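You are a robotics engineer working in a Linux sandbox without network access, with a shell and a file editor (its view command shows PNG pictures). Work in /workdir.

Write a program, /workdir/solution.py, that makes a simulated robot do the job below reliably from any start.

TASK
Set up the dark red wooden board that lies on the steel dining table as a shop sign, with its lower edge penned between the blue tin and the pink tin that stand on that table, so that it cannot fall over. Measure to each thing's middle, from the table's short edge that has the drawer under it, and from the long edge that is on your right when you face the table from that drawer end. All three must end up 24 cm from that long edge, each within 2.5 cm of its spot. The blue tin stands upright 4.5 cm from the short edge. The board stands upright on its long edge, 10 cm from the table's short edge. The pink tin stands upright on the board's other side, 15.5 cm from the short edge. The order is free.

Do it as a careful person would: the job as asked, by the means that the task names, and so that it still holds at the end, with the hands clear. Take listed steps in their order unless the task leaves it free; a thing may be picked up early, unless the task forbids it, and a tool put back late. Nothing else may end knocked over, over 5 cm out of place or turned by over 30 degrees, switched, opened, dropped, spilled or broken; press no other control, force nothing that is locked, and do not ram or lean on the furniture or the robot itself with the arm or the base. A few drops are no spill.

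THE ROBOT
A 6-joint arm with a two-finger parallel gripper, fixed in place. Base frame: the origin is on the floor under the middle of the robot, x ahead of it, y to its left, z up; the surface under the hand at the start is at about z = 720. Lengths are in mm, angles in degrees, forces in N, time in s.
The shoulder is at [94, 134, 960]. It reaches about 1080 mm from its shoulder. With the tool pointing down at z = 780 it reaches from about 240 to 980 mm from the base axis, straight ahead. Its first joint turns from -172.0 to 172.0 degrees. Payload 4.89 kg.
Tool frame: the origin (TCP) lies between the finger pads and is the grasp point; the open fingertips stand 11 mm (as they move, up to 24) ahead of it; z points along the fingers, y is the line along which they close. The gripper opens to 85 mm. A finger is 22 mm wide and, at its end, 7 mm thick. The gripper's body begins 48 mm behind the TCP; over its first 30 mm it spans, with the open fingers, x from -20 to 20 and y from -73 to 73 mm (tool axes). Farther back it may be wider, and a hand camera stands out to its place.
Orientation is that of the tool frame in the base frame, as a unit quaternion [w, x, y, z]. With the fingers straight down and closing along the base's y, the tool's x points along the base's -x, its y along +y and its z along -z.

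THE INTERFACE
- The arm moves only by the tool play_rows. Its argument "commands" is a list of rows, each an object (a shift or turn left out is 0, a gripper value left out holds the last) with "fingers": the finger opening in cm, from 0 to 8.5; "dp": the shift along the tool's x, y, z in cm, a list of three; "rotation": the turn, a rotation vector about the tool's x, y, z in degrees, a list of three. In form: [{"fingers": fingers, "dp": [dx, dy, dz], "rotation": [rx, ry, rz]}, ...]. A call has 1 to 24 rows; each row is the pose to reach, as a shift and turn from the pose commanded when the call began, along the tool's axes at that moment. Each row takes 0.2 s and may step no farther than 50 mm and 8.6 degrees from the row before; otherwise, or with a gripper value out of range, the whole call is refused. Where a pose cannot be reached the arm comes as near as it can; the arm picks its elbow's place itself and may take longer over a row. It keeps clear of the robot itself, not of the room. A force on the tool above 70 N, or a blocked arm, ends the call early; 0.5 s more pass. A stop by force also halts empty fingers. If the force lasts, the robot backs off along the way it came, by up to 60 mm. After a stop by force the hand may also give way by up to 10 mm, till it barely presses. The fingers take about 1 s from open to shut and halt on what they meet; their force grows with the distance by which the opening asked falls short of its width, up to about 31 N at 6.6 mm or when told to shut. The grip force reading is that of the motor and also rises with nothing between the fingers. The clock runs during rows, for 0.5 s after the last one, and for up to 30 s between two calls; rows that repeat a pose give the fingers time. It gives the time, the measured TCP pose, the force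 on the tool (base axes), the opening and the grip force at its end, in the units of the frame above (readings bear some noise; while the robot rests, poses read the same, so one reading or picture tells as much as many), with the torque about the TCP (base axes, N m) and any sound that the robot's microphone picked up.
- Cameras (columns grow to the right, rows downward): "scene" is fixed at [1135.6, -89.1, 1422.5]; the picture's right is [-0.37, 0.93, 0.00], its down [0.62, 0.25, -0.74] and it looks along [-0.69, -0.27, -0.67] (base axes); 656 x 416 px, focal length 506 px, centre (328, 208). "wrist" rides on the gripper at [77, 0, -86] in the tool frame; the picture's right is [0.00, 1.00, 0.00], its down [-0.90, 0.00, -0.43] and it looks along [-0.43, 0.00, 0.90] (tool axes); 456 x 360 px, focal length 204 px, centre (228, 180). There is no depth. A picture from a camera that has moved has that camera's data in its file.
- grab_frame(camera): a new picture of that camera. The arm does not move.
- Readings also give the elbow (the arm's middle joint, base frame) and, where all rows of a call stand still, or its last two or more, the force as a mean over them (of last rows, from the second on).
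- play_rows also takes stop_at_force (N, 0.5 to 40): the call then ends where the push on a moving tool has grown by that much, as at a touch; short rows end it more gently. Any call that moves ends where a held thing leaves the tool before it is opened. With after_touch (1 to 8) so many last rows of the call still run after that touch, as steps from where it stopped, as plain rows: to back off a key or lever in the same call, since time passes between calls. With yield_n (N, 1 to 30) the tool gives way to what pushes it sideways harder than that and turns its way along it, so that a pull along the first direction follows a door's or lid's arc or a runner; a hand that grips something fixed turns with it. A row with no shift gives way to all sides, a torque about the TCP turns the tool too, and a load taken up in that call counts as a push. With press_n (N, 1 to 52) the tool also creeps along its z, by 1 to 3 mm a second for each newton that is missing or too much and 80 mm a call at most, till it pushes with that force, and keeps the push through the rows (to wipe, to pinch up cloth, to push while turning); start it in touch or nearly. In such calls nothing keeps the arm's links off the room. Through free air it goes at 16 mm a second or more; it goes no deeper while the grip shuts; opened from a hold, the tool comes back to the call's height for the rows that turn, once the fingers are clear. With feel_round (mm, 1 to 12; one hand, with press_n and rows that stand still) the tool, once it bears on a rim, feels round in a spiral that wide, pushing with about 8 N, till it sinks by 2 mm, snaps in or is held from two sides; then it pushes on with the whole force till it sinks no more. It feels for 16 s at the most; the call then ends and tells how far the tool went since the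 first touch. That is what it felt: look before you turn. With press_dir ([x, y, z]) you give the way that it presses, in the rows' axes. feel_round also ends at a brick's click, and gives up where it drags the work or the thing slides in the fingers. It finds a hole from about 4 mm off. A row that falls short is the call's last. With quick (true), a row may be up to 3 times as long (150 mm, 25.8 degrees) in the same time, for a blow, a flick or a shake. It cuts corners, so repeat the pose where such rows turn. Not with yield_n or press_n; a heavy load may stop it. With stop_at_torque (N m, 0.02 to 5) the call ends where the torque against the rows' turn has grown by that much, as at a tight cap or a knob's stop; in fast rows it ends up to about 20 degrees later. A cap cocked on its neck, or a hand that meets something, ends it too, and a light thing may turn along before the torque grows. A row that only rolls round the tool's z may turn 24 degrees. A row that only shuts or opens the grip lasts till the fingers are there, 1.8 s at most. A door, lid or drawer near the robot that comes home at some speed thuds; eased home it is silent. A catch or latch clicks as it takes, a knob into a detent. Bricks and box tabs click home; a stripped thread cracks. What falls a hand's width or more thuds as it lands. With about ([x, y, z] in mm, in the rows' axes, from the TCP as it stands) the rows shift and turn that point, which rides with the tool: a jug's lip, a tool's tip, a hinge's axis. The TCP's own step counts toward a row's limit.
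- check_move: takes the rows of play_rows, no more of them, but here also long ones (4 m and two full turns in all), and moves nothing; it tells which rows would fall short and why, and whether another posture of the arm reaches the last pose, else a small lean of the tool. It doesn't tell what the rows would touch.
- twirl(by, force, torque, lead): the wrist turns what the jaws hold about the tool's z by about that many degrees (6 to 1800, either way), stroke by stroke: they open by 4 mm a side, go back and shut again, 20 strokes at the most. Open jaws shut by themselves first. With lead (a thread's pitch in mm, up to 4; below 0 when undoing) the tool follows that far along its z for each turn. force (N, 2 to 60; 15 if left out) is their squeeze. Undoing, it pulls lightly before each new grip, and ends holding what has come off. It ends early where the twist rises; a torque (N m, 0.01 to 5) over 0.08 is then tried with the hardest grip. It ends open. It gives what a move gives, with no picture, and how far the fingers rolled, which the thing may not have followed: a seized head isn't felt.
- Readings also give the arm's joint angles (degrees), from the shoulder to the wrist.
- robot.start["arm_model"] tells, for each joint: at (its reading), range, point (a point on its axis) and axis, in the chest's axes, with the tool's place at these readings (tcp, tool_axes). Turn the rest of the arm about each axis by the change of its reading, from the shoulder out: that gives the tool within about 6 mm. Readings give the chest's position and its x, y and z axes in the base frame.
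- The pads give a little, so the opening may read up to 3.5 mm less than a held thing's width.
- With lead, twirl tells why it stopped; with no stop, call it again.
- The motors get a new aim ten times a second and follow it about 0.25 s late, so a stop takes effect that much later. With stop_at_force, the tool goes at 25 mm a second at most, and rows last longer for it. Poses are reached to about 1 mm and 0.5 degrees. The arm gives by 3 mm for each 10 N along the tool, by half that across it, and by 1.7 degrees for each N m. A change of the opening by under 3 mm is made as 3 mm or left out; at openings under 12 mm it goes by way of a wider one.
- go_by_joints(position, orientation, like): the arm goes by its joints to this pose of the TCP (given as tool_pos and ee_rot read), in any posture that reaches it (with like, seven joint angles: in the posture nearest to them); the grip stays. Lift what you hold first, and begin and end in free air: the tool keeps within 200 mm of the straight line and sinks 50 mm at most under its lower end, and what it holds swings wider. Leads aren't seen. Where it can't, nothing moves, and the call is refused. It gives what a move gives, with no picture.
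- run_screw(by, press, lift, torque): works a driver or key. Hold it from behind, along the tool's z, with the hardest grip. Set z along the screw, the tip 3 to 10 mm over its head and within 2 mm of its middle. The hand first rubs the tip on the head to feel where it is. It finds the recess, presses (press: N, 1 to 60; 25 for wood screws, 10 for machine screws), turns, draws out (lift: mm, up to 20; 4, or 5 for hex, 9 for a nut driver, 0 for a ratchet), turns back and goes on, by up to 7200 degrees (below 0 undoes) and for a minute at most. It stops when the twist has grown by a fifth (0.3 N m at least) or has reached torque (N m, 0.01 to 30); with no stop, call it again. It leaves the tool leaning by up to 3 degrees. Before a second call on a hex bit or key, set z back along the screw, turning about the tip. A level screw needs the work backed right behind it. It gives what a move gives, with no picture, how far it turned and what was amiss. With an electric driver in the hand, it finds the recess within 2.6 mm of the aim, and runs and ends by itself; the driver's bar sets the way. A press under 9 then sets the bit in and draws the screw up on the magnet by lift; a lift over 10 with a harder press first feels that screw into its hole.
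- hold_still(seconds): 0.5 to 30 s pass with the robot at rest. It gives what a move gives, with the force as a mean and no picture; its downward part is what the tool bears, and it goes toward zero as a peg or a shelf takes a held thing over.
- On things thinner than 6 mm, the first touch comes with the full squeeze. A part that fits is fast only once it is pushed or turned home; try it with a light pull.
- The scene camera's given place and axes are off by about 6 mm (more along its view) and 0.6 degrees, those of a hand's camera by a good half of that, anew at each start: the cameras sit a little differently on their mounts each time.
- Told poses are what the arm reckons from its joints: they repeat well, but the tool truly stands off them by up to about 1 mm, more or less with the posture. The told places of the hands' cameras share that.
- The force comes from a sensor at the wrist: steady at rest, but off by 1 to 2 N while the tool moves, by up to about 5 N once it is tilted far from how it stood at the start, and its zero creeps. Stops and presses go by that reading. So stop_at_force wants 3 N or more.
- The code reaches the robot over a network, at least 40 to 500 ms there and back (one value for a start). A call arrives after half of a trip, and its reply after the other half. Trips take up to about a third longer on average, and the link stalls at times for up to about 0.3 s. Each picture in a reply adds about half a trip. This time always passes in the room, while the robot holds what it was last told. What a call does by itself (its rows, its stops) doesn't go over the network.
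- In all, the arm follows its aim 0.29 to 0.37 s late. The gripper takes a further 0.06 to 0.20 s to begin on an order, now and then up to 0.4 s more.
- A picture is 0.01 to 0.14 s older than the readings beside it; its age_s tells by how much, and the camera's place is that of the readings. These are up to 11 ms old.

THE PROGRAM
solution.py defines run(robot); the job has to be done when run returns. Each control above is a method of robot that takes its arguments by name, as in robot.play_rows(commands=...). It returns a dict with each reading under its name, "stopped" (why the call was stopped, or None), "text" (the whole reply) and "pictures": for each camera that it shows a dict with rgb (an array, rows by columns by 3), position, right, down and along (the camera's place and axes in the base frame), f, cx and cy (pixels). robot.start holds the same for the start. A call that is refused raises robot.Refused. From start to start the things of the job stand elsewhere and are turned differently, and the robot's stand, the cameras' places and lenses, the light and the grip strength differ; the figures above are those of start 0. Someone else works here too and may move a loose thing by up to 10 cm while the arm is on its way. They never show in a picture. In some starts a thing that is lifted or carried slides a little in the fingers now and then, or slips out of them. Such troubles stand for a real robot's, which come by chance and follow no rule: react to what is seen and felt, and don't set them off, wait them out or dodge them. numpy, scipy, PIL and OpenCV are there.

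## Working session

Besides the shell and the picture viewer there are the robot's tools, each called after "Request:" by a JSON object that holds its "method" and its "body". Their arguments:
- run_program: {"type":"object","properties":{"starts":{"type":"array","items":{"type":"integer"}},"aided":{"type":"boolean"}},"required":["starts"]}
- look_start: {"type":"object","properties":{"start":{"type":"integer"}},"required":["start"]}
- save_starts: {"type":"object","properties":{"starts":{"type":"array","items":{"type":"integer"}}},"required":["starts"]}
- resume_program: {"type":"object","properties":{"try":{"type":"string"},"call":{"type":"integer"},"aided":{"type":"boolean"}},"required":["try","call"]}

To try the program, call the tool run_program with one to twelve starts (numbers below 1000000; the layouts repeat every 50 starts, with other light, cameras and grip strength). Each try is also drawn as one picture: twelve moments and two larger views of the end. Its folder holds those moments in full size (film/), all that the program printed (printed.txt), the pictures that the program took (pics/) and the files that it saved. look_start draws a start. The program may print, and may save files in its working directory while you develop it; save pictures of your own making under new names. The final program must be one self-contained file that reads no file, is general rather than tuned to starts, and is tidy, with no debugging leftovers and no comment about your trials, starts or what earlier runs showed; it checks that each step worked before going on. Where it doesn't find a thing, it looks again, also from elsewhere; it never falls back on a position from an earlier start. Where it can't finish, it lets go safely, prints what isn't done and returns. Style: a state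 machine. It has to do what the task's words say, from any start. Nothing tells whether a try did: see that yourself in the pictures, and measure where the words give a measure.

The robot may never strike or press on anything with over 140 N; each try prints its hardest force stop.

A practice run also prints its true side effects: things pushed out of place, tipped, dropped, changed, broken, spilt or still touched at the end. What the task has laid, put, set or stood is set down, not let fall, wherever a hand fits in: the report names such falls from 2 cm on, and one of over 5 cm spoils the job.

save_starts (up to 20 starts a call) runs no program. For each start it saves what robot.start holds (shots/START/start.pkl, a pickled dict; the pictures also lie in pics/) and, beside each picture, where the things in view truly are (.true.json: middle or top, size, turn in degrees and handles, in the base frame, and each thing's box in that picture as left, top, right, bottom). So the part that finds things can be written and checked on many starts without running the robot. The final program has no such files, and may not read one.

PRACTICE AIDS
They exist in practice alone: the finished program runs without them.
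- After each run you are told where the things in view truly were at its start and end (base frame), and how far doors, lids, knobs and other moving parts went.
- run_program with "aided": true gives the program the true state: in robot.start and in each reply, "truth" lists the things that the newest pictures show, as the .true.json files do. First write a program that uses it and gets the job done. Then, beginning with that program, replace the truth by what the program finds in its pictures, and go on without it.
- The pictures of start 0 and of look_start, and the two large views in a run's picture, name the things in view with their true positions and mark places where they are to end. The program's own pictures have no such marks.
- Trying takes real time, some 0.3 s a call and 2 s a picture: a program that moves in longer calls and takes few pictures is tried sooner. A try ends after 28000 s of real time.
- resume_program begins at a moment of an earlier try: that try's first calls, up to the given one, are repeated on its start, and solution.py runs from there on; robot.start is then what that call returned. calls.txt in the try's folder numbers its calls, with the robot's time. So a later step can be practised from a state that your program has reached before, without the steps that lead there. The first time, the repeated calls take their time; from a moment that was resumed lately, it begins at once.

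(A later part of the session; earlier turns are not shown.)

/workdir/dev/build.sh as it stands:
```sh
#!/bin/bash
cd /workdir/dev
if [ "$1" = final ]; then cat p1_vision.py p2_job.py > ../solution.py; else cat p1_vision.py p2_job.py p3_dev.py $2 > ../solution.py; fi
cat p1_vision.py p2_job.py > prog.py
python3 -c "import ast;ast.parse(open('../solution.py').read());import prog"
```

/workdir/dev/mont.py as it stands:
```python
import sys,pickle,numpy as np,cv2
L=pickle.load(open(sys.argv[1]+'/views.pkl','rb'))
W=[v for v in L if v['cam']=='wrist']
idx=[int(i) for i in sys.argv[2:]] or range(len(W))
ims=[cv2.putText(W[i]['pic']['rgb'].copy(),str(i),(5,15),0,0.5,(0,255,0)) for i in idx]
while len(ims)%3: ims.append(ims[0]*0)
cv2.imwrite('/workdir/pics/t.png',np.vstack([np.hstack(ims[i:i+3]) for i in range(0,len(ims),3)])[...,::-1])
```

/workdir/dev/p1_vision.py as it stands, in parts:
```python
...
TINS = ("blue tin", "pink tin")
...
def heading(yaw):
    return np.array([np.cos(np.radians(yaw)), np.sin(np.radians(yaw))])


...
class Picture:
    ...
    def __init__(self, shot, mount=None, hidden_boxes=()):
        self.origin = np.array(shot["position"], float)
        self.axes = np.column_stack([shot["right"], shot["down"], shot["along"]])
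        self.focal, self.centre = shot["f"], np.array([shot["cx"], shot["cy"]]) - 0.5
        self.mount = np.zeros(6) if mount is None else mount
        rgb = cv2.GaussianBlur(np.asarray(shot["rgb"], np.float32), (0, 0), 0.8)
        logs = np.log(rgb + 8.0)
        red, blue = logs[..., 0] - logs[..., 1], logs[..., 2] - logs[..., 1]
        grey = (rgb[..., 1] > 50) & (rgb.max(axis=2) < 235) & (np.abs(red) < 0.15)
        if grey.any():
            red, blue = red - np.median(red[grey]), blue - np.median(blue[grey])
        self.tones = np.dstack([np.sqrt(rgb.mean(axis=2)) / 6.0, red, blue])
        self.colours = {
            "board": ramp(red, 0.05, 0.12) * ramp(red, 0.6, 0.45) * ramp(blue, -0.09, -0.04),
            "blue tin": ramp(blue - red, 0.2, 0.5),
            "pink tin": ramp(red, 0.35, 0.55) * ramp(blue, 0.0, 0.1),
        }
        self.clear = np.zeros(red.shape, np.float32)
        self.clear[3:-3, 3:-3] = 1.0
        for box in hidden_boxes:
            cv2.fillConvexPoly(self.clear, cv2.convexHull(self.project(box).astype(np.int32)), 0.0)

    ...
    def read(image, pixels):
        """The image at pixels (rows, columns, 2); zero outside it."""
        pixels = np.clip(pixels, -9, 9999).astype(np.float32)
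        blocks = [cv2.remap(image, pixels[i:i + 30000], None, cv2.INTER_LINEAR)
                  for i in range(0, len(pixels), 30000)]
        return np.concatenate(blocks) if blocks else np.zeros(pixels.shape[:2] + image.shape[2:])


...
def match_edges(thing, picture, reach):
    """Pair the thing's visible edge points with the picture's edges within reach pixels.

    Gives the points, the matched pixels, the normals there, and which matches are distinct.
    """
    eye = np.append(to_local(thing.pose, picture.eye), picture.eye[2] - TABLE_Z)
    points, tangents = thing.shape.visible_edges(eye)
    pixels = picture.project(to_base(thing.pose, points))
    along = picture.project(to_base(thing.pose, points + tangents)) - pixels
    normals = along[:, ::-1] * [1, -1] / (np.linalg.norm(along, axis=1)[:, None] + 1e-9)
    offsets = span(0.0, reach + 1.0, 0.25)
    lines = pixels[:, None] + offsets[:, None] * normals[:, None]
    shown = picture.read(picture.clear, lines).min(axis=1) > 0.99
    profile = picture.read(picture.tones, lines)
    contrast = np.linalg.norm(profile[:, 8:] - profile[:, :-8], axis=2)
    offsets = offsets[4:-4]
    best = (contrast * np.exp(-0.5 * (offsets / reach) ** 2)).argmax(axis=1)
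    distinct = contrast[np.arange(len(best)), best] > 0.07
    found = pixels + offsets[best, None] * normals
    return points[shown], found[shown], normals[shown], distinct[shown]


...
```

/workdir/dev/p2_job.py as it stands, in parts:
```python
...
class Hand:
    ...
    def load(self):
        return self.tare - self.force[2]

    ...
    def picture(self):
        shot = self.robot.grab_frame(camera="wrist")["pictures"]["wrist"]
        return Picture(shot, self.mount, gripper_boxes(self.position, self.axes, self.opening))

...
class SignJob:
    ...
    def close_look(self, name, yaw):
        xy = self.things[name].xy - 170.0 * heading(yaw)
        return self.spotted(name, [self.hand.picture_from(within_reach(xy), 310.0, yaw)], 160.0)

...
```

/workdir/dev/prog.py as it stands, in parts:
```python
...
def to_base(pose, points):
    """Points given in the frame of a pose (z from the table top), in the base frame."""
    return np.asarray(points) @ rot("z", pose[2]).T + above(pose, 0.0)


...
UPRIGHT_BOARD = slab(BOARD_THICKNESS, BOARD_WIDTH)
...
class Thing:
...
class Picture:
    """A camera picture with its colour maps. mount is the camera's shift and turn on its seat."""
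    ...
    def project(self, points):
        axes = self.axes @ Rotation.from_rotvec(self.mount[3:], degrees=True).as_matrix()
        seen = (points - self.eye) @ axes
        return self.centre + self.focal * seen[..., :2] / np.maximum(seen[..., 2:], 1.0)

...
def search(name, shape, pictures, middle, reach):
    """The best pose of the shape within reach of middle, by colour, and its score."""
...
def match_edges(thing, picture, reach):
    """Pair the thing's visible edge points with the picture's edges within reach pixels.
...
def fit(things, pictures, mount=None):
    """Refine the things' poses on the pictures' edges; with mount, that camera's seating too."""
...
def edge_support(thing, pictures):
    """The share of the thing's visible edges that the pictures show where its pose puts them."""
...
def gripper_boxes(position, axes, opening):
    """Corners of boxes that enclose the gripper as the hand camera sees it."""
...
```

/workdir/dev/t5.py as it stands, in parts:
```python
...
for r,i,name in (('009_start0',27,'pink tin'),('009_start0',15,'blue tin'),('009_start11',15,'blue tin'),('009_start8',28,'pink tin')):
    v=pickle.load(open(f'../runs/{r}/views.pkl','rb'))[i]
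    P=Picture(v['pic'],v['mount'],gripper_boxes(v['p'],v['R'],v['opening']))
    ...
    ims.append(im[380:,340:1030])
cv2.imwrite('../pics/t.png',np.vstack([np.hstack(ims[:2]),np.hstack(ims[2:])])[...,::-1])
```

Request:
{"method": "run_program", "body": {"starts": [75,1,4,6,9,10,13,15,17,18,19,20], "aided": true}}

```text
start 75: the program ran to its end; ended at 193 s after 106 calls; force stops 0; side effects: none; picture: runs/011_start75/film.png
truly, at the start (base frame, mm): sardines tin middle [725.0, -514.0, 760.0], turned 81.0 degrees; dining table end top [380.0, -470.0, 720.0], turned -90.0 degrees; altar tablet middle [697.0, -350.0, 731.0], turned -90.0 degrees; lychees tin middle [750.0, -184.0, 760.0], turned -111.0 degrees; used rice bowl middle [460.0, -130.0, 747.0], turned -90.0 degrees; table drawer middle [441.0, -350.0, 623.0], slid to 0.0 (shut 0.0, open 255.0)
truly, at the end (base frame, mm): sardines tin middle [324.0, -470.0, 760.0], turned 81.0 degrees; dining table end top [380.0, -470.0, 720.0], turned -90.0 degrees; altar tablet middle [379.0, -472.0, 782.0], turned -90.0 degrees; lychees tin middle [436.0, -470.0, 760.0], turned -110.0 degrees; table drawer middle [441.0, -350.0, 623.0], slid to 0.0 (shut 0.0, open 255.0); used rice bowl middle [460.0, -130.0, 747.0], turned -90.0 degrees
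truly, parts that move: table drawer slides from 0 (shut) to 255 (open) mm: 0 at the start, 0 to 0 on the way, 0 at the end
DRAG_BOARD: the board is not seen where it was
The board stands between the two tins.
survey@0 drag_board@21 recover@26 drag_board@39 push_board@57 raise_board@77 place_tin@104 place_tin@146 inspect@185
table [ 278.3 -710.    -0.2] mount [ 0.5 -1.1 -3.   0.1 -0.1  0. ] lane 240.0

start 1: the program ran to its end; ended at 180 s after 96 calls; force stops 0; side effects: none; picture: runs/011_start1/film.png
truly, at the start (base frame, mm): sardines tin middle [727.0, -581.0, 760.0], turned 100.0 degrees; dining table end top [380.0, -470.0, 720.0], turned -90.0 degrees; altar tablet middle [697.0, -350.0, 731.0], turned -90.0 degrees; lychees tin middle [750.0, -79.0, 760.0], turned -168.0 degrees; used rice bowl middle [460.0, -130.0, 747.0], turned -90.0 degrees
truly, at the end (base frame, mm): sardines tin middle [326.0, -470.0, 760.0], turned 100.0 degrees; altar tablet middle [380.0, -471.0, 782.0], turned -90.0 degrees; lychees tin middle [436.0, -470.0, 760.0], turned -168.0 degrees; table drawer middle [442.0, -350.0, 623.0], slid to 0.0 (shut 0.0, open 255.0); used rice bowl middle [460.0, -130.0, 747.0], turned -90.0 degrees
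truly, parts that move: table drawer slides from 0 (shut) to 255 (open) mm: 0 at the start, 0 to 0 on the way, 0 at the end
The board stands between the two tins.
survey@0 drag_board@21 push_board@41 raise_board@61 place_tin@88 place_tin@131 inspect@172
table [ 278.7 -709.2   -0.2] mount [ -1.9   2.7 -12.2  -0.2   0.    0.1] lane 240.0

start 4: the program ran to its end; ended at 193 s after 115 calls; force stops 0; side effects: none; picture: runs/011_start4/film.png
truly, at the start (base frame, mm): sardines tin middle [716.0, -622.0, 760.0], turned 168.0 degrees; dining table end top [430.0, -470.0, 720.0], turned -90.0 degrees; altar tablet middle [747.0, -350.0, 731.0], turned -90.0 degrees; lychees tin middle [776.0, -189.0, 760.0], turned 139.0 degrees; used rice bowl middle [510.0, -130.0, 747.0], turned -90.0 degrees
truly, at the end (base frame, mm): sardines tin middle [375.0, -470.0, 760.0], turned 169.0 degrees; dining table end top [430.0, -470.0, 720.0], turned -90.0 degrees; altar tablet middle [429.0, -470.0, 782.0], turned -90.0 degrees; lychees tin middle [487.0, -471.0, 760.0], turned 140.0 degrees; table drawer middle [491.0, -350.0, 623.0], slid to 0.0 (shut 0.0, open 255.0); used rice bowl middle [510.0, -130.0, 747.0], turned -90.0 degrees
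truly, parts that move: table drawer slides from 0 (shut) to 255 (open) mm: 0 at the start, 0 to 0 on the way, 0 at the end
DRAG_BOARD: the board is not seen where it was
The board stands between the two tins.
survey@0 drag_board@22 recover@26 drag_board@41 push_board@58 raise_board@78 place_tin@105 place_tin@146 inspect@185
table [ 329.  -710.3    0. ] mount [0.8 0.1 2.8 0.4 0.2 0. ] lane 240.0

start 6: the program ran to its end; ended at 194 s after 96 calls; force stops 0; side effects: none; picture: runs/011_start6/film.png
truly, at the start (base frame, mm): sardines tin middle [694.0, -509.0, 760.0], turned -167.0 degrees; dining table end top [380.0, -470.0, 720.0], turned -90.0 degrees; altar tablet middle [697.0, -350.0, 731.0], turned -90.0 degrees; lychees tin middle [722.0, -58.0, 760.0], turned 111.0 degrees; used rice bowl middle [460.0, -130.0, 747.0], turned -90.0 degrees
truly, at the end (base frame, mm): sardines tin middle [323.0, -470.0, 760.0], turned -167.0 degrees; dining table end top [380.0, -470.0, 720.0], turned -90.0 degrees; altar tablet middle [380.0, -473.0, 782.0], turned -90.0 degrees; lychees tin middle [436.0, -471.0, 760.0], turned 111.0 degrees; table drawer middle [442.0, -350.0, 623.0], slid to 0.0 (shut 0.0, open 255.0); used rice bowl middle [460.0, -130.0, 747.0], turned -90.0 degrees
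truly, parts that move: table drawer slides from 0 (shut) to 255 (open) mm: 0 at the start, 0 to 0 on the way, 0 at the end
The board stands between the two tins.
survey@0 drag_board@23 push_board@44 raise_board@66 place_tin@95 place_tin@141 inspect@184
table [ 280.4 -710.7    0. ] mount [ 0.1  4.8  0.5 -0.1  0.2  0.2] lane 240.0

start 9: the program ran to its end; ended at 226 s after 109 calls; force stops 0; side effects: none; picture: runs/011_start9/film.png
truly, at the start (base frame, mm): sardines tin middle [690.0, -546.0, 760.0], turned -104.0 degrees; dining table end top [380.0, -470.0, 720.0], turned -90.0 degrees; altar tablet middle [697.0, -350.0, 731.0], turned -90.0 degrees; lychees tin middle [720.0, -114.0, 760.0], turned -9.0 degrees; used rice bowl middle [460.0, -130.0, 747.0], turned -90.0 degrees
truly, at the end (base frame, mm): sardines tin middle [323.0, -472.0, 760.0], turned -104.0 degrees; dining table end top [380.0, -470.0, 720.0], turned -90.0 degrees; altar tablet middle [381.0, -469.0, 782.0], turned -90.0 degrees; lychees tin middle [434.0, -470.0, 760.0], turned -8.0 degrees; table drawer middle [442.0, -350.0, 623.0], slid to 0.0 (shut 0.0, open 255.0); used rice bowl middle [460.0, -130.0, 747.0], turned -90.0 degrees
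truly, parts that move: table drawer slides from 0 (shut) to 255 (open) mm: 0 at the start, 0 to 0 on the way, 0 at the end
DRAG_BOARD: the board is not seen where it was
The board stands between the two tins.
survey@0 drag_board@24 recover@30 drag_board@47 push_board@68 raise_board@91 place_tin@120 place_tin@168 inspect@216
table [ 281.1 -711.6    0.2] mount [-2.3  1.6  4.6 -0.1  0.   1. ] lane 240.0

start 10: the program ran to its end; ended at 323 s after 165 calls; force stops 0; side effects: none; picture: runs/011_start10/film.png
truly, at the start (base frame, mm): sardines tin middle [681.0, -622.0, 760.0], turned 98.0 degrees; dining table end top [380.0, -470.0, 720.0], turned -90.0 degrees; altar tablet middle [697.0, -350.0, 731.0], turned -90.0 degrees; lychees tin middle [736.0, -70.0, 760.0], turned -24.0 degrees; used rice bowl middle [460.0, -130.0, 747.0], turned -90.0 degrees
truly, at the end (base frame, mm): sardines tin middle [323.0, -471.0, 760.0], turned 99.0 degrees; dining table end top [380.0, -470.0, 720.0], turned -90.0 degrees; altar tablet middle [380.0, -459.0, 782.0], turned -90.0 degrees; lychees tin middle [435.0, -470.0, 760.0], turned -27.0 degrees; table drawer middle [442.0, -350.0, 623.0], slid to 0.0 (shut 0.0, open 255.0); used rice bowl middle [460.0, -130.0, 747.0], turned -90.0 degrees
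truly, parts that move: table drawer slides from 0 (shut) to 255 (open) mm: 0 at the start, 0 to 0 on the way, 0 at the end
DRAG_BOARD: the board is not seen where it was
PLACE_TIN: the pink tin has slipped
The board stands between the two tins.
survey@0 drag_board@22 recover@27 drag_board@43 push_board@66 raise_board@88 place_tin@117 place_tin@161 recover@180 place_tin@199 inspect@240 shift_board@249 shift_board@270 shift_board@293 inspect@314
table [ 279.8 -710.3   -0. ] mount [-0.9  1.4 -4.9  0.1  0.2  0. ] lane 240.0

start 13: the program ran to its end; ended at 197 s after 94 calls; force stops 0; side effects: none; picture: runs/011_start13/film.png
truly, at the start (base frame, mm): sardines tin middle [700.0, -550.0, 760.0], turned -90.0 degrees; dining table end top [380.0, -420.0, 720.0], turned -90.0 degrees; altar tablet middle [697.0, -300.0, 731.0], turned -90.0 degrees; lychees tin middle [746.0, -128.0, 760.0], turned -17.0 degrees; table drawer middle [441.0, -300.0, 623.0], slid to 0.0 (shut 0.0, open 255.0)
truly, at the end (base frame, mm): sardines tin middle [325.0, -420.0, 760.0], turned -89.0 degrees; dining table end top [380.0, -420.0, 720.0], turned -90.0 degrees; altar tablet middle [380.0, -419.0, 782.0], turned -90.0 degrees; lychees tin middle [435.0, -420.0, 760.0], turned -17.0 degrees; table drawer middle [441.0, -300.0, 623.0], slid to 0.0 (shut 0.0, open 255.0); used rice bowl middle [460.0, -80.0, 747.0], turned -90.0 degrees
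truly, parts that move: table drawer slides from 0 (shut) to 255 (open) mm: 0 at the start, 0 to 0 on the way, 0 at the end
The board stands between the two tins.
survey@0 drag_board@23 push_board@45 raise_board@68 place_tin@97 place_tin@143 inspect@188
table [ 280.1 -659.9   -0. ] mount [-1.3  0.2 -3.5  0.2 -0.1  0.1] lane 240.0

start 15: the program ran to its end; ended at 198 s after 94 calls; force stops 0; side effects: none; picture: runs/011_start15/film.png
truly, at the start (base frame, mm): sardines tin middle [680.0, -552.0, 760.0], turned 175.0 degrees; dining table end top [380.0, -470.0, 720.0], turned -90.0 degrees; altar tablet middle [697.0, -350.0, 731.0], turned -90.0 degrees; lychees tin middle [720.0, -202.0, 760.0], turned 40.0 degrees; used rice bowl middle [460.0, -130.0, 747.0], turned -90.0 degrees
truly, at the end (base frame, mm): sardines tin middle [320.0, -472.0, 760.0], turned 175.0 degrees; dining table end top [380.0, -470.0, 720.0], turned -90.0 degrees; altar tablet middle [378.0, -470.0, 782.0], turned -90.0 degrees; lychees tin middle [433.0, -472.0, 760.0], turned 40.0 degrees; table drawer middle [442.0, -350.0, 623.0], slid to 0.0 (shut 0.0, open 255.0); used rice bowl middle [460.0, -130.0, 747.0], turned -90.0 degrees
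truly, parts that move: table drawer slides from 0 (shut) to 255 (open) mm: 0 at the start, 0 to 0 on the way, 0 at the end
The board stands between the two tins.
survey@0 drag_board@24 push_board@46 raise_board@69 place_tin@98 place_tin@144 inspect@188
table [ 276.  -711.5   -0.3] mount [ 0.7  2.3  2.1 -0.1  0.2  0.5] lane 240.0

start 17: the program ran to its end; ended at 192 s after 105 calls; force stops 0; side effects: none; picture: runs/011_start17/film.png
truly, at the start (base frame, mm): sardines tin middle [706.0, -661.0, 760.0], turned -100.0 degrees; dining table end top [380.0, -520.0, 720.0], turned -90.0 degrees; altar tablet middle [697.0, -400.0, 731.0], turned -90.0 degrees; lychees tin middle [723.0, -256.0, 760.0], turned 17.0 degrees; used rice bowl middle [460.0, -180.0, 747.0], turned -90.0 degrees; table drawer middle [442.0, -400.0, 623.0], slid to 0.0 (shut 0.0, open 255.0)
truly, at the end (base frame, mm): sardines tin middle [326.0, -519.0, 760.0], turned -100.0 degrees; altar tablet middle [381.0, -519.0, 782.0], turned -90.0 degrees; lychees tin middle [439.0, -520.0, 760.0], turned 16.0 degrees; table drawer middle [442.0, -400.0, 623.0], slid to 0.0 (shut 0.0, open 255.0); used rice bowl middle [460.0, -180.0, 747.0], turned -90.0 degrees
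truly, parts that move: table drawer slides from 0 (shut) to 255 (open) mm: 0 at the start, 0 to 0 on the way, 0 at the end
The board stands between the two tins.
survey@0 drag_board@24 push_board@44 raise_board@67 place_tin@95 place_tin@142 inspect@183
table [ 279.6 -759.5   -0. ] mount [-0.3 -0.2 -5.2  0.1 -0.1  0.7] lane 240.0

start 18: the program ran to its end; ended at 204 s after 110 calls; force stops 0; side effects: none; picture: runs/011_start18/film.png
truly, at the start (base frame, mm): sardines tin middle [729.0, -536.0, 760.0], turned -176.0 degrees; dining table end top [380.0, -470.0, 720.0], turned -90.0 degrees; altar tablet middle [697.0, -350.0, 731.0], turned -90.0 degrees; lychees tin middle [773.0, -177.0, 760.0], turned 36.0 degrees; used rice bowl middle [460.0, -130.0, 747.0], turned -90.0 degrees
truly, at the end (base frame, mm): sardines tin middle [323.0, -470.0, 760.0], turned -173.0 degrees; dining table end top [380.0, -470.0, 720.0], turned -90.0 degrees; altar tablet middle [380.0, -470.0, 782.0], turned -90.0 degrees; lychees tin middle [437.0, -471.0, 760.0], turned 36.0 degrees; table drawer middle [441.0, -350.0, 623.0], slid to 0.0 (shut 0.0, open 255.0); used rice bowl middle [460.0, -130.0, 747.0], turned -90.0 degrees
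truly, parts that move: table drawer slides from 0 (shut) to 255 (open) mm: 0 at the start, 0 to 0 on the way, 0 at the end
PLACE_TIN: the blue tin is not seen where it was
The board stands between the two tins.
survey@0 drag_board@22 push_board@42 raise_board@62 place_tin@89 recover@93 place_tin@111 place_tin@155 inspect@196
table [ 279.4 -710.1   -0. ] mount [-1.3  0.1 -6.3 -0.1 -0.2  0.3] lane 240.0

start 19: the program ran to its end; ended at 192 s after 106 calls; force stops 0; side effects: none; picture: runs/011_start19/film.png
truly, at the start (base frame, mm): sardines tin middle [706.0, -627.0, 760.0], turned -79.0 degrees; dining table end top [380.0, -520.0, 720.0], turned -90.0 degrees; altar tablet middle [697.0, -400.0, 731.0], turned -90.0 degrees; lychees tin middle [741.0, -190.0, 760.0], turned 131.0 degrees; used rice bowl middle [460.0, -180.0, 747.0], turned -90.0 degrees
truly, at the end (base frame, mm): sardines tin middle [325.0, -521.0, 760.0], turned -80.0 degrees; dining table end top [380.0, -520.0, 720.0], turned -90.0 degrees; altar tablet middle [380.0, -521.0, 782.0], turned -90.0 degrees; lychees tin middle [437.0, -521.0, 760.0], turned 131.0 degrees; table drawer middle [441.0, -400.0, 623.0], slid to 0.0 (shut 0.0, open 255.0); used rice bowl middle [460.0, -180.0, 747.0], turned -90.0 degrees
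truly, parts that move: table drawer slides from 0 (shut) to 255 (open) mm: 0 at the start, 0 to 0 on the way, 0 at the end
The board stands between the two tins.
survey@0 drag_board@23 push_board@43 raise_board@65 place_tin@93 place_tin@140 inspect@183
table [ 278.9 -761.    -0.2] mount [-3.8  5.2  0.2 -0.2  0.1  0.1] lane 240.0

start 20: the program ran to its end; ended at 213 s after 113 calls; force stops 0; side effects: none; picture: runs/011_start20/film.png
truly, at the start (base frame, mm): sardines tin middle [674.0, -603.0, 760.0], turned 80.0 degrees; dining table end top [380.0, -470.0, 720.0], turned -90.0 degrees; altar tablet middle [697.0, -350.0, 731.0], turned -90.0 degrees; lychees tin middle [718.0, -142.0, 760.0], turned -42.0 degrees; used rice bowl middle [460.0, -130.0, 747.0], turned -90.0 degrees
truly, at the end (base frame, mm): sardines tin middle [324.0, -469.0, 760.0], turned 81.0 degrees; dining table end top [380.0, -470.0, 720.0], turned -90.0 degrees; altar tablet middle [380.0, -470.0, 782.0], turned -90.0 degrees; lychees tin middle [435.0, -470.0, 760.0], turned -44.0 degrees; table drawer middle [441.0, -350.0, 623.0], slid to 0.0 (shut 0.0, open 255.0); used rice bowl middle [460.0, -130.0, 747.0], turned -90.0 degrees
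truly, parts that move: table drawer slides from 0 (shut) to 255 (open) mm: 0 at the start, 0 to 0 on the way, 0 at the end
PLACE_TIN: the pink tin has slipped
The board stands between the two tins.
survey@0 drag_board@22 push_board@42 raise_board@63 place_tin@90 place_tin@132 recover@153 place_tin@170 inspect@205
table [ 280.9 -709.4   -0. ] mount [ 0.   2.  -5.1  0.3 -0.  -0.1] lane 240.0
```

```bash
cd /workdir/runs; grep -n "inspect\|shift_board\|detect board" 011_start10/trace.txt | tail -52 | cut -c1-200; grep -B4 -A1 -m1 SETBACK 011_start18/trace.txt | cut -c1-200; cd ../dev; python3 t6.py 011; python3 - <<'E'
import pickle
L=pickle.load(open('../runs/011_start10/views.pkl','rb'))
W=[v for v in L if v['cam']=='wrist']
print([(i,v['state'][:5]) for i,v in enumerate(W)][-12:])
E
python3 mont.py ../runs/011_start10 -9 -8 -7 -6 -5 -4 -3 -2 -1
```

```text
25:   detect board view10  err [ 1.1 -0.7  0.6]
30:   detect board view12  err [ 1.1 -0.6  1.2]
35:   detect board view13  err [-0.1 -1.1 -0.2]
37:   detect board view14  err [-0.8 -1.6  0.7]
41:   detect board view15  err [ 0.4 -1.5 -0.3]
43:   detect board view16  err [-0.2 -2.3  0.3]
47:   detect board view17  err [-1.  -1.6  0.4]
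57:   detect board view18 U err [ 0.1 -1.2  0.4]
76:   detect board view23 U err [-0.2 -1.3  0.6]
90:   detect board view26 U err [-0.4 -1.2  0.6]
112:   detect board view33 U err [-0.3 -1.3  0.6]
113:121 inspect t243.0 [322.3, -377.9, 943.3] F[-0.6, 0.0, -0.2] o85.3/0.1 bo[380, -469, 782]-90/0 bl[323, -471, 760]99/0 pi[435, -470, 760]-27/0 
115:123 inspect t245.3 [433.6, -377.7, 944.7] F[-0.7, 0.0, -0.4] o85.3/0.1 bo[380, -469, 782]-90/0 bl[323, -471, 760]99/0 pi[435, -470, 760]-27/0 
117:125 inspect t248.6 [313.5, -404.2, 943.9] F[0.4, -0.2, -0.7] o85.3/0.1 bo[380, -469, 782]-90/0 bl[323, -471, 760]99/0 pi[435, -470, 760]-27/0 
118:   detect board view36 U err [  1.1 -12.    3.1]
119:127 shift_board t251.6 [381.2, -481.2, 885.1] F[-0.1, -0.1, -0.2] o85.3/0.1 bo[380, -469, 782]-90/0 bl[323, -471, 760]99/0 pi[435, -470, 760]-27/0 
120:128 shift_board t253.6 [381.2, -481.2, 885.1] F[-0.3, -0.1, -0.2] o55.1/0.0 bo[380, -469, 782]-90/0 bl[323, -471, 760]99/0 pi[435, -470, 760]-27/0 
121:129 shift_board t257.1 [381.2, -481.1, 832.9] F[-0.3, 0.5, -0.2] o55.1/0.1 bo[380, -469, 782]-90/0 bl[323, -471, 760]99/0 pi[435, -470, 760]-27/0 
122:130 shift_board t259.1 [381.3, -481.1, 832.9] F[0.2, 0.6, -0.2] o21.9/22.6 bo[381, -469, 783]-87/0 bl[323, -471, 760]99/0 pi[435, -470, 760]-27/0 
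123:131 shift_board t260.6 [381.3, -481.1, 840.8] F[-0.4, 0.1, -1.8] o21.9/22.4 bo[381, -470, 790]-87/0 bl[323, -471, 760]99/0 pi[435, -470, 760]-27/0 
124:132 shift_board t262.2 [379.5, -470.7, 841.2] F[0.1, -0.2, -1.9] o21.9/22.8 bo[380, -460, 791]-90/0 bl[323, -471, 760]99/0 pi[435, -470, 760]-27/0 
125:133 shift_board t263.9 [379.5, -470.0, 832.4] F[-0.3, -0.2, -1.0] o21.9/22.5 bo[379, -459, 783]-90/0 bl[323, -471, 760]99/0 pi[435, -470, 760]-27/0 stopped in row 5: the force on the tool changed 
126:134 shift_board t265.9 [379.6, -470.1, 832.4] F[-0.1, -0.1, -0.2] o55.6/0.1 bo[379, -459, 782]-90/0 bl[323, -471, 760]99/0 pi[435, -470, 760]-27/0 
127:135 shift_board t267.9 [379.6, -470.5, 902.6] F[-0.2, 0.4, -0.3] o55.6/0.0 bo[379, -459, 782]-90/0 bl[323, -471, 760]99/0 pi[435, -470, 760]-27/0 
128:136 shift_board t270.5 [313.9, -404.6, 944.6] F[-0.1, -0.5, -0.4] o85.3/0.0 bo[379, -459, 782]-90/0 bl[323, -471, 760]99/0 pi[435, -470, 760]-27/0 
129:   detect board view37 U err [-0.3 -1.   0.7]
130:138 shift_board t273.6 [378.8, -460.3, 884.8] F[-0.4, 0.1, -0.2] o85.3/0.1 bo[379, -459, 782]-90/0 bl[323, -471, 760]99/0 pi[435, -470, 760]-27/0 
131:139 shift_board t275.5 [378.8, -460.3, 884.8] F[-1.0, -0.2, -0.1] o55.1/0.1 bo[379, -459, 782]-90/0 bl[323, -471, 760]99/0 pi[435, -470, 760]-27/0 
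132:140 shift_board t279.1 [378.6, -460.5, 832.7] F[-0.2, 0.1, -0.3] o55.1/0.0 bo[379, -459, 782]-90/0 bl[323, -471, 760]99/0 pi[435, -470, 760]-27/0 
133:141 shift_board t281.3 [378.6, -460.4, 832.8] F[-0.1, 0.4, 0.0] o21.9/23.2 bo[379, -459, 783]-90/0 bl[323, -471, 760]99/0 pi[435, -470, 760]-27/0 
134:142 shift_board t282.8 [378.6, -460.3, 840.9] F[-0.4, -0.2, -2.4] o21.9/23.1 bo[379, -459, 790]-90/0 bl[323, -471, 760]99/0 pi[435, -470, 760]-27/0 
135:143 shift_board t284.4 [380.3, -470.5, 840.5] F[-0.4, 0.1, -2.0] o21.9/22.7 bo[380, -468, 790]-90/1 bl[323, -471, 760]99/0 pi[435, -470, 760]-27/0 
136:144 shift_board t286.1 [380.5, -471.1, 832.3] F[-0.1, 0.4, -0.2] o21.9/23.1 bo[380, -469, 783]-90/0 bl[323, -471, 760]99/0 pi[435, -470, 760]-27/0 stopped in row 5: the force on the tool changed b
137:145 shift_board t288.2 [380.3, -469.8, 832.4] F[-0.1, 0.0, -0.2] o55.6/0.1 bo[380, -469, 782]-90/0 bl[323, -471, 760]99/0 pi[435, -470, 760]-27/0 
138:146 shift_board t290.2 [380.3, -469.9, 902.5] F[0.1, -0.2, -0.3] o55.6/0.0 bo[380, -469, 782]-90/0 bl[323, -471, 760]99/0 pi[435, -470, 760]-27/0 
139:147 shift_board t292.6 [313.9, -404.8, 944.2] F[-0.2, 0.0, -0.6] o85.3/0.0 bo[380, -469, 782]-90/0 bl[323, -471, 760]99/0 pi[435, -470, 760]-27/0 
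140:   detect board view38 U err [  1.1 -11.4   3.4]
141:149 shift_board t295.6 [381.5, -480.6, 885.1] F[-0.1, 0.2, -0.5] o85.3/0.1 bo[380, -469, 782]-90/0 bl[323, -471, 760]99/0 pi[435, -470, 760]-27/0 
142:150 shift_board t297.4 [381.4, -480.6, 885.1] F[-0.1, 0.4, -0.5] o55.1/0.0 bo[380, -469, 782]-90/0 bl[323, -471, 760]99/0 pi[435, -470, 760]-27/0 
143:151 shift_board t300.9 [381.2, -480.2, 833.1] F[-0.4, 0.3, 0.0] o55.1/0.1 bo[380, -469, 782]-90/0 bl[323, -471, 760]99/0 pi[435, -470, 760]-27/0 
144:152 shift_board t302.9 [381.2, -480.2, 833.2] F[-0.2, -0.2, 0.2] o21.9/22.8 bo[380, -469, 783]-86/0 bl[323, -471, 760]99/0 pi[435, -470, 760]-27/0 
145:153 shift_board t304.4 [381.4, -480.2, 841.1] F[-0.5, 0.0, -2.2] o21.9/23.1 bo[380, -469, 790]-86/0 bl[323, -471, 760]99/0 pi[435, -470, 760]-27/0 
146:154 shift_board t306.1 [379.8, -470.2, 840.8] F[0.2, -0.1, -1.7] o21.9/23.5 bo[380, -459, 790]-90/0 bl[323, -471, 760]99/0 pi[435, -470, 760]-27/0 
147:155 shift_board t307.7 [380.3, -470.5, 833.1] F[0.5, 0.5, 1.5] o21.9/23.1 bo[380, -459, 783]-90/0 bl[323, -471, 760]99/0 pi[435, -470, 760]-27/0 stopped in row 5: the force on the tool changed by 
148:156 shift_board t309.7 [380.3, -470.5, 833.1] F[0.1, 0.0, -0.1] o55.6/0.1 bo[380, -459, 782]-90/0 bl[323, -471, 760]99/0 pi[435, -470, 760]-27/0 
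149:157 shift_board t311.8 [380.0, -470.0, 903.2] F[0.1, -0.3, -0.2] o55.6/0.0 bo[380, -459, 782]-90/0 bl[323, -471, 760]99/0 pi[435, -470, 760]-27/0 
150:158 shift_board t314.2 [315.0, -404.4, 944.3] F[0.4, -0.5, -0.3] o85.3/0.0 bo[380, -459, 782]-90/0 bl[323, -471, 760]99/0 pi[435, -470, 760]-27/0 
151:   detect board view39 U err [-0.5 -1.7  0.5]
152:160 inspect t317.3 [321.6, -378.2, 943.5] F[0.0, 0.1, -0.4] o85.3/0.1 bo[380, -459, 782]-90/0 bl[323, -471, 760]99/0 pi[435, -470, 760]-27/0 
154:162 inspect t319.6 [433.8, -377.5, 944.1] F[-0.1, 0.3, -0.1] o85.3/0.1 bo[380, -459, 782]-90/0 bl[323, -471, 760]99/0 pi[435, -470, 760]-27/0 
156:164 inspect t322.6 [313.9, -394.3, 943.9] F[0.4, 0.1, -0.6] o85.3/0.0 bo[380, -459, 782]-90/0 bl[323, -471, 760]99/0 pi[435, -470, 760]-27/0 
157:   detect board view42 U err [-0.3 -1.7  0.4]
44 raise_board t89.0 [313.8, -404.2, 943.9] F[0.3, 0.0, 0.0] o85.2/0.1 bo[380, -470, 782]-90/0 bl[729, -536, 760]-176/0 pi[773, -177, 760]36/0 
   detect board view13 U err [-0.1 -0.1  0.4]
47 place_tin t93.2 [730.8, -537.5, 833.0] F[0.1, -0.6, 0.1] o85.2/0.0 bo[380, -470, 782]-90/0 bl[776, -467, 760]-174/0 pi[773, -177, 760]36/0 
   detect blue tin view14  err [0.9 0.3 0. ]
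   SETBACK the blue tin is not seen where it was
49 recover t94.9 [730.7, -537.5, 833.2] F[0.0, -0.1, 0.4] o85.2/0.0 bo[380, -470, 782]-90/0 bl[776, -467, 760]-174/0 pi[773, -177, 760]36/0 
board 0 12 score [0.97 0.98 0.98] sup [0.97 0.97 1.  ] e0 [5.1 7.1 7.6] e [1.2 2.2 3.3]
board 130 33 score [0.69 0.7  0.76] sup [0.69 0.74 0.87] e0 [ 9.1 13.  13. ] e [ 2.2 11.3 12.6]
blue tin 0 12 score [0.38 0.42 0.6 ] sup [0.75 0.75 0.82] e0 [1.4 2.2 2.8] e [1.5 2.8 3.7]
blue tin 130 57 score [0.37 0.45 0.6 ] sup [0.72 0.78 0.91] e0 [1.  2.2 4.1] e [1.2 2.2 4.2]
pink tin 0 15 score [0.56 0.61 0.73] sup [0.73 0.73 0.77] e0 [1.  2.2 3.2] e [1.9 2.7 3.6]
pink tin 130 32 score [0.54 0.58 0.7 ] sup [0.72 0.8  0.9 ] e0 [1.4 2.2 3.2] e [1.8 3.6 4. ]
011_start10 18 board 225 0.8 0.91 5.1 10.6
011_start10 26 board 226 0.76 0.69 5.1 11.5
011_start10 33 board 224 0.72 0.71 7.1 12.6
011_start13 13 board 224 0.79 0.88 7.1 6.4
011_start15 17 blue tin 224 0.37 0.93 3.0 3.4
011_start15 24 blue tin 223 0.39 0.93 4.1 2.8
011_start20 13 board 223 0.79 0.95 5.1 6.0
011_start4 17 board 223 0.81 0.93 5.1 11.4
011_start75 17 board 224 0.8 0.97 5.1 5.9
011_start9 17 board 224 0.77 0.85 7.1 6.3
011_start9 18 blue tin 115 0.38 0.82 2.0 2.9
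011_start9 22 board 224 0.73 0.76 7.1 11.0
011_start9 28 board 224 0.69 0.71 7.1 11.5
[(30, 'place'), (31, 'place'), (32, 'place'), (33, 'inspe'), (34, 'inspe'), (35, 'inspe'), (36, 'shift'), (37, 'shift'), (38, 'shift'), (39, 'inspe'), (40, 'inspe'), (41, 'inspe')]
```

View /workdir/pics/t.png

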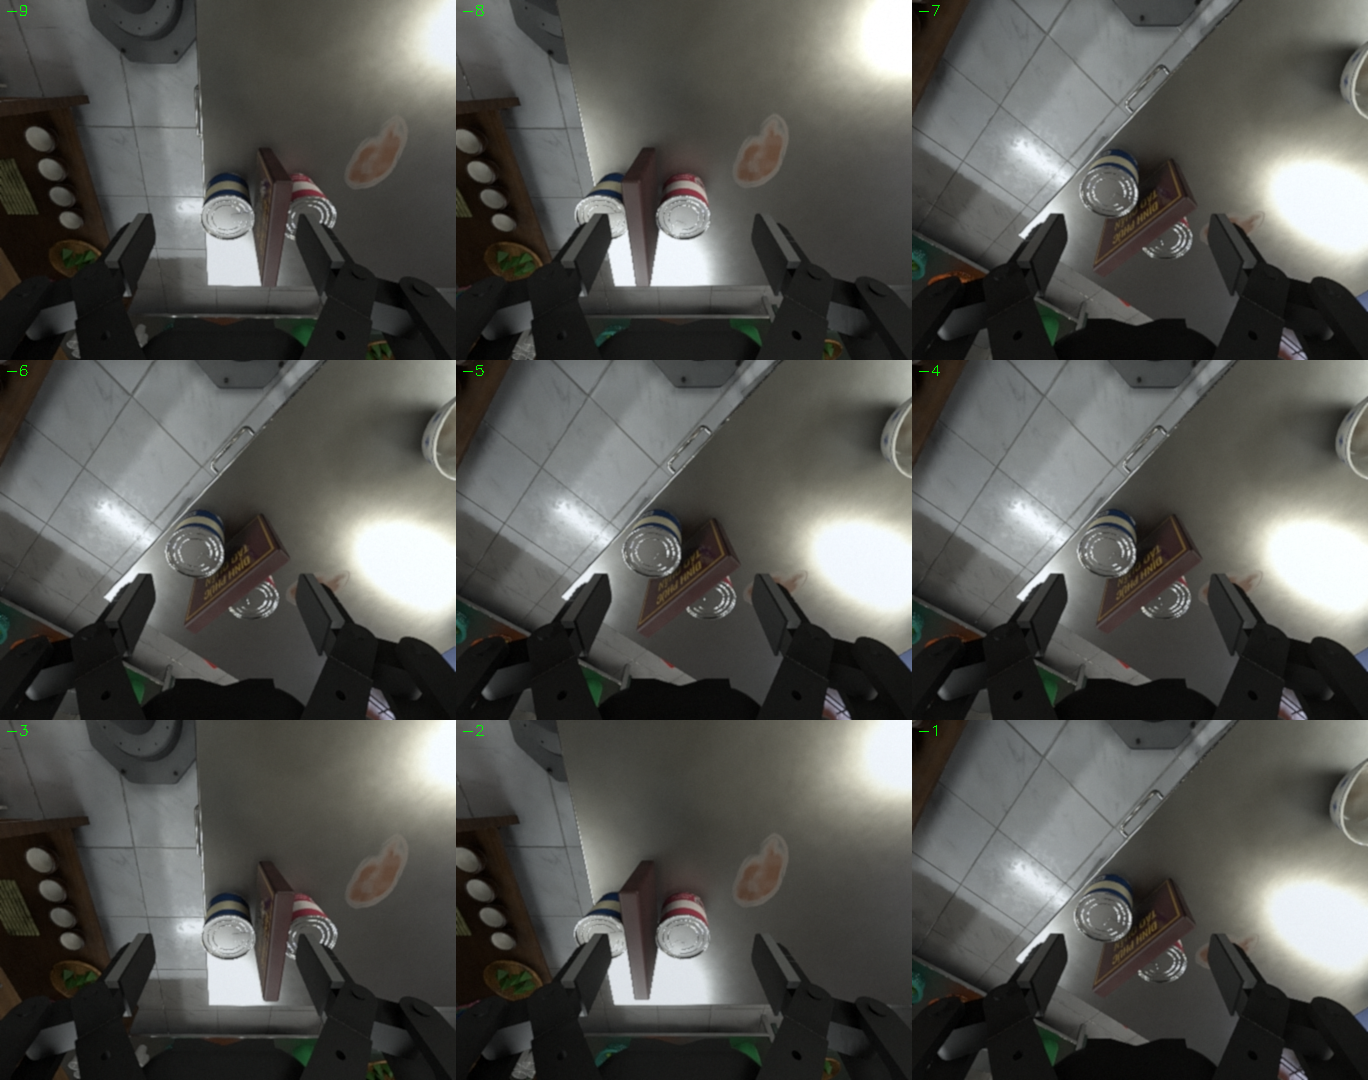

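```bash
cd /workdir/dev && cat > t7.py <<'E'
import pickle,sys,glob,numpy as np
from prog import *
ims=[];ims2=[]
for r,i in (('011_start10',18),('011_start10',36),('011_start4',17)):
    v=pickle.load(open(f'../runs/{r}/views.pkl','rb'))[i]
    P=Picture(v['pic'],v['mount'],gripper_boxes(v['p'],v['R'],v['opening']))
    c=np.array([t for t in v['truth'] if t['name']=='altar tablet'][0]['centre'])
    t0=Thing('board',UPRIGHT_BOARD,np.array([*c[:2],0.]))
    t1,sc=search('board',UPRIGHT_BOARD,[P],c[:2]+[7,-5],130); p1=t1.pose-t0.pose
    t2=Thing('board',UPRIGHT_BOARD,t1.pose.copy()); fit([t2],[P]); print(p1.round(1),(t2.pose-t0.pose).round(1),edge_support(t0,[P]),edge_support(t2,[P]))
    k=3
    im=cv2.resize(v['pic']['rgb'],None,fx=k,fy=k,interpolation=cv2.INTER_CUBIC)
    im2=cv2.resize(np.uint8(255*P.colours['board']),None,fx=k,fy=k)[...,None].repeat(3,2)
    m=cv2.resize(P.clear,None,fx=k,fy=k)<.5; im[m]=im[m]//2+np.uint8([0,40,0])
    for th,col in ((t0,(0,255,0)),(t2,(0,255,255))):
        pts,f,n,d=match_edges(th,P,3.)
        for q in P.project(to_base(th.pose,pts)): cv2.circle(im,(int(k*q[0]+1.5),int(k*q[1]+1.5)),1,col,-1)
    ims.append(im[400:900,480:960]); ims2.append(im2[400:900,480:960])
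cv2.imwrite('../pics/t.png',np.vstack([np.hstack(ims),np.hstack(ims2)])[...,::-1])
E
python3 t7.py
```

```text
[-1. -5.  0.] [  0.8 -10.6   1.9] 1.0 0.9090909090909091
[-1. -7.  0.] [  0.9 -11.6   3.2] 0.7413793103448276 0.6909090909090909
[-1. -5.  0.] [  0.9 -11.4   1.6] 0.953125 0.9344262295081968
```

View /workdir/pics/t.png

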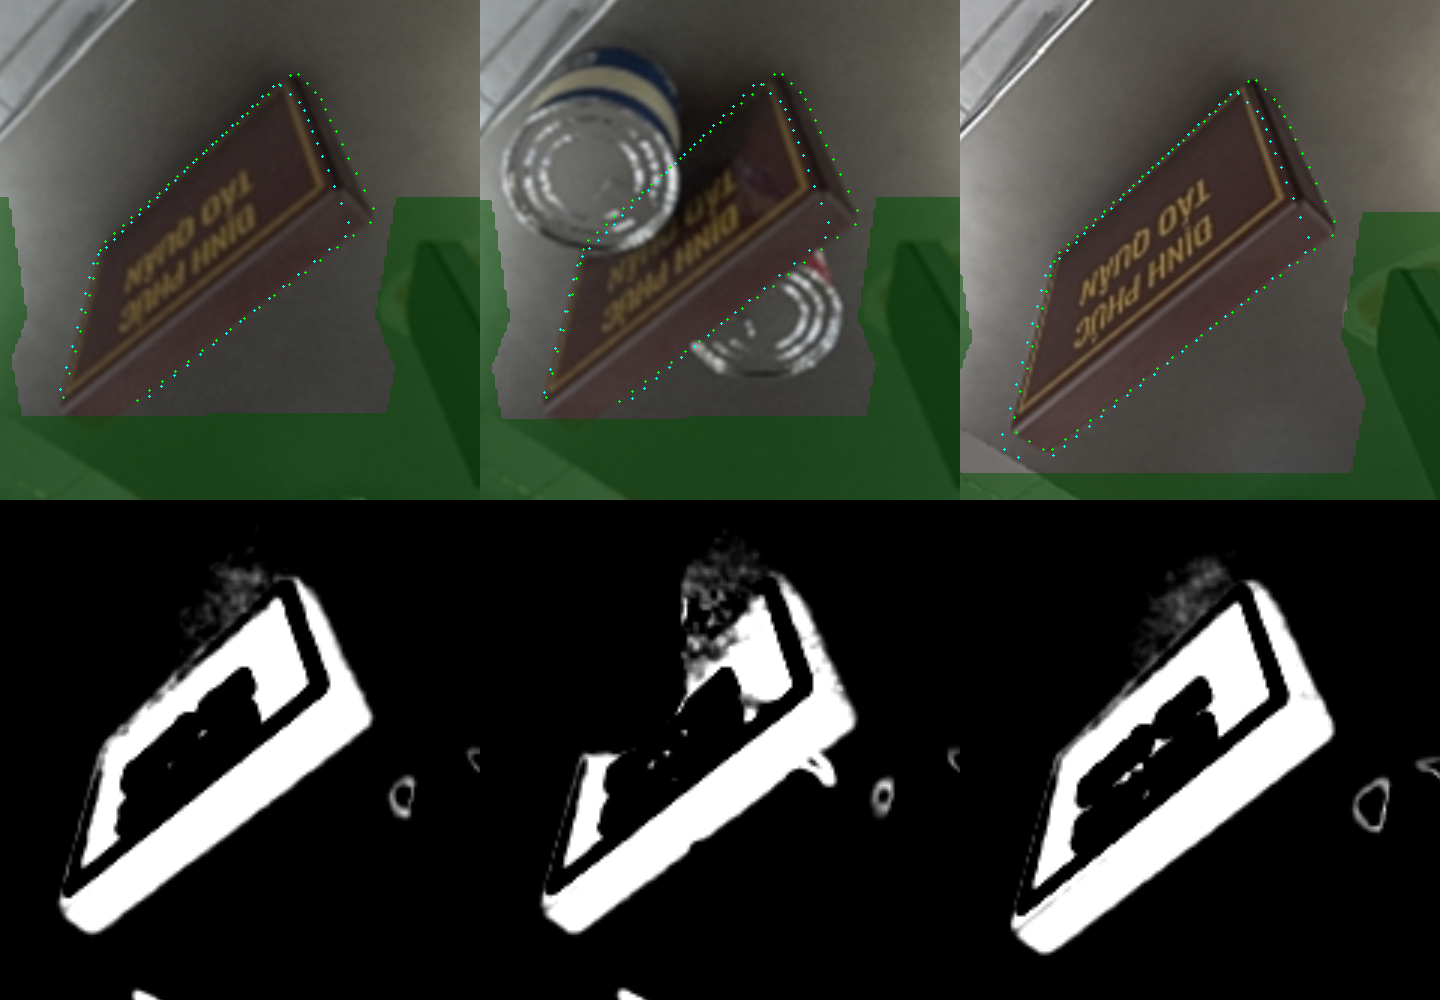

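```bash
cd /workdir/dev && python3 - <<'E'
s=open('p1_vision.py').read()
def rep(old,new):
    global s
    assert s.count(old)==1,(s.count(old),old)
    s=s.replace(old,new)
rep('''        self.clear = np.zeros(red.shape, np.float32)
''','''        with_lettering = cv2.morphologyEx(self.colours["board"], cv2.MORPH_CLOSE, np.ones((9, 9)))
        self.board_face = cv2.erode(with_lettering, np.ones((5, 5)))
        self.clear = np.zeros(red.shape, np.float32)
''')
rep('''    offsets = offsets[4:-4]
''','''    if thing.name == "board":       # lines painted on its face are not its outline
        contrast *= 1.0 - picture.read(picture.board_face, lines[:, 4:-4])
    offsets = offsets[4:-4]
''')
open('p1_vision.py','w').write(s)
s=open('p2_job.py').read()
rep('''        xy = self.things[name].xy - 170.0 * heading(yaw)
''','''        xy = self.things[name].xy - (170.0 if name in TINS else 120.0) * heading(yaw)
''')
open('p2_job.py','w').write(s)
E
./build.sh dev; python3 t7.py; python3 t6.py 009 010 011; python3 t4.py 011 | grep -v ref
```

```text
[-1. -5.  0.] [ 0.1 -1.3  0.3] 0.9137931034482759 0.8947368421052632
[-1. -7.  0.] [-0.5 -1.1  0.1] 0.7068965517241379 0.6724137931034483
[-1. -5.  0.] [ 0.1 -0.7  0.2] 0.96875 0.96875
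board 0 27 score [0.97 0.98 0.98] sup [0.95 0.98 1.  ] e0 [4.2 7.1 7.6] e [1.2 2.1 3.5]
board 130 112 score [0.69 0.73 0.78] sup [0.7  0.76 0.83] e0 [ 5.1 13.  13. ] e [1.3 2.2 3.1]
blue tin 0 36 score [0.29 0.36 0.57] sup [0.7  0.75 0.82] e0 [1.4 2.2 2.8] e [1.6 2.6 3.7]
blue tin 130 109 score [0.22 0.41 0.55] sup [0.67 0.76 0.85] e0 [1.  2.2 4.1] e [1.2 2.6 4.2]
pink tin 0 38 score [0.18 0.54 0.74] sup [0.68 0.73 0.8 ] e0 [1.  2.2 7.1] e [2.  3.4 6.4]
pink tin 130 82 score [0.4  0.45 0.61] sup [0.67 0.76 0.85] e0 [1.4 2.2 4.1] e [1.6 2.9 5.4]
009_start8 18 blue tin 234 0.29 0.85 1.0 0.4
009_start8 33 blue tin 234 0.33 0.83 1.0 0.4
010_start16 14 blue tin 113 0.3 0.75 2.2 2.3
010_start21 17 blue tin 234 0.37 0.85 2.2 2.6
010_start21 24 blue tin 234 0.35 0.83 3.6 2.7
010_start25 17 blue tin 234 0.25 0.74 2.2 1.7
010_start25 18 blue tin 234 0.38 0.72 1.4 2.1
010_start25 23 blue tin 233 0.22 0.67 1.4 3.0
010_start25 36 blue tin 114 0.29 0.89 0.0 2.0
010_start25 40 blue tin 116 0.35 0.93 1.0 1.9
010_start25 44 blue tin 116 0.36 0.86 1.0 1.9
010_start25 48 blue tin 113 0.39 0.86 1.0 2.1
010_start26 24 pink tin 114 0.81 0.8 1.4 4.7
010_start50 8 pink tin 234 0.54 0.89 4.1 5.4
010_start50 18 blue tin 112 0.35 0.8 2.2 0.6
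010_start50 27 pink tin 232 0.52 0.8 3.2 4.7
010_start7 20 pink tin 114 0.18 0.73 7.1 6.4
011_start15 17 blue tin 224 0.37 0.93 3.0 3.4
011_start15 24 blue tin 223 0.39 0.93 4.1 2.8
011_start9 18 blue tin 115 0.38 0.82 2.0 2.9
011_start1 [ -1.6   2.5 -11.9  -0.2   0.    0.1] [ 0.3 -0.3 -0.2] [-0.5 -1.8  0. ] [ 0.3 -0.6  0. ] [-1.1  0.9 -0.2]
011_start10 [-0.5  1.4 -4.7  0.1  0.2  0. ] [ 0.4 -0.2 -0.3] [ 0.3 -2.6 -0. ] [-1.3 -0.5  0. ] [-0.4 -0.1 -0. ]
011_start13 [-0.1  0.1 -3.1  0.2 -0.3  0.1] [ 0.7 -0.  -0.4] [ 0.4 -2.8  0. ] [ 0.4 -0.3  0. ] [-0.7  1.1 -0.1]
011_start15 [ 1.2  2.1  3.1 -0.1  0.2  0.5] [-0.5 -2.7 -0.7] [-0.6 -4.6 -0. ] [-0.1 -1.7 -0. ] [-3.6 -0.8 -0.4]
011_start17 [-0.2 -0.1 -5.   0.1 -0.1  0.7] [ 0.4  0.5 -0.3] [ 0.9 -1.8 -0. ] [0.2 0.2 0. ] [-0.3  0.7 -0.1]
011_start18 [-1.   0.2 -5.6 -0.  -0.3  0.3] [ 0.1  0.3 -0.1] [ 2.1 -0.9 -0. ] [-0.1  0.2  0. ] [-0.2  0.4 -0. ]
011_start19 [-3.8  4.9  0.4 -0.2  0.1  0.1] [ 1.2 -1.  -0.4] [ 1.3 -3.   0. ] [ 2.  -1.5  0. ] [-1.  -0.8 -0.2]
011_start20 [ 0.1  1.8 -4.9  0.3 -0.  -0.1] [ 0.7  0.7 -0.2] [ 0.4 -1.1 -0. ] [ 0.5  0.7 -0. ] [ 1.1  0.8 -0. ]
011_start4 [1.  0.2 3.1 0.4 0.2 0. ] [-0.1  0.3 -0.3] [ 0.2 -2.6  0. ] [0.3 0.7 0. ] [-1.  -0.2  0. ]
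011_start6 [ 0.2  4.7  1.4 -0.1  0.2  0.1] [1.8 1.5 0.1] [3.3 1.5 0. ] [-1.1  0.8  0. ] [ 1.  -0.4  0.1]
011_start75 [ 0.4 -0.5 -2.1  0.2 -0.  -0. ] [ 0.6 -0.4 -0.5] [ 1.3 -1.4  0. ] [ 1.3 -0.6  0. ] [-1.   0.3 -0.2]
011_start9 [-1.7  1.2  5.3 -0.1 -0.   1. ] [ 0.6  0.5 -0.2] [ 1.6 -0.2 -0. ] [ 1.  1. -0.] [ 1.4 -0.9  0.2]
```

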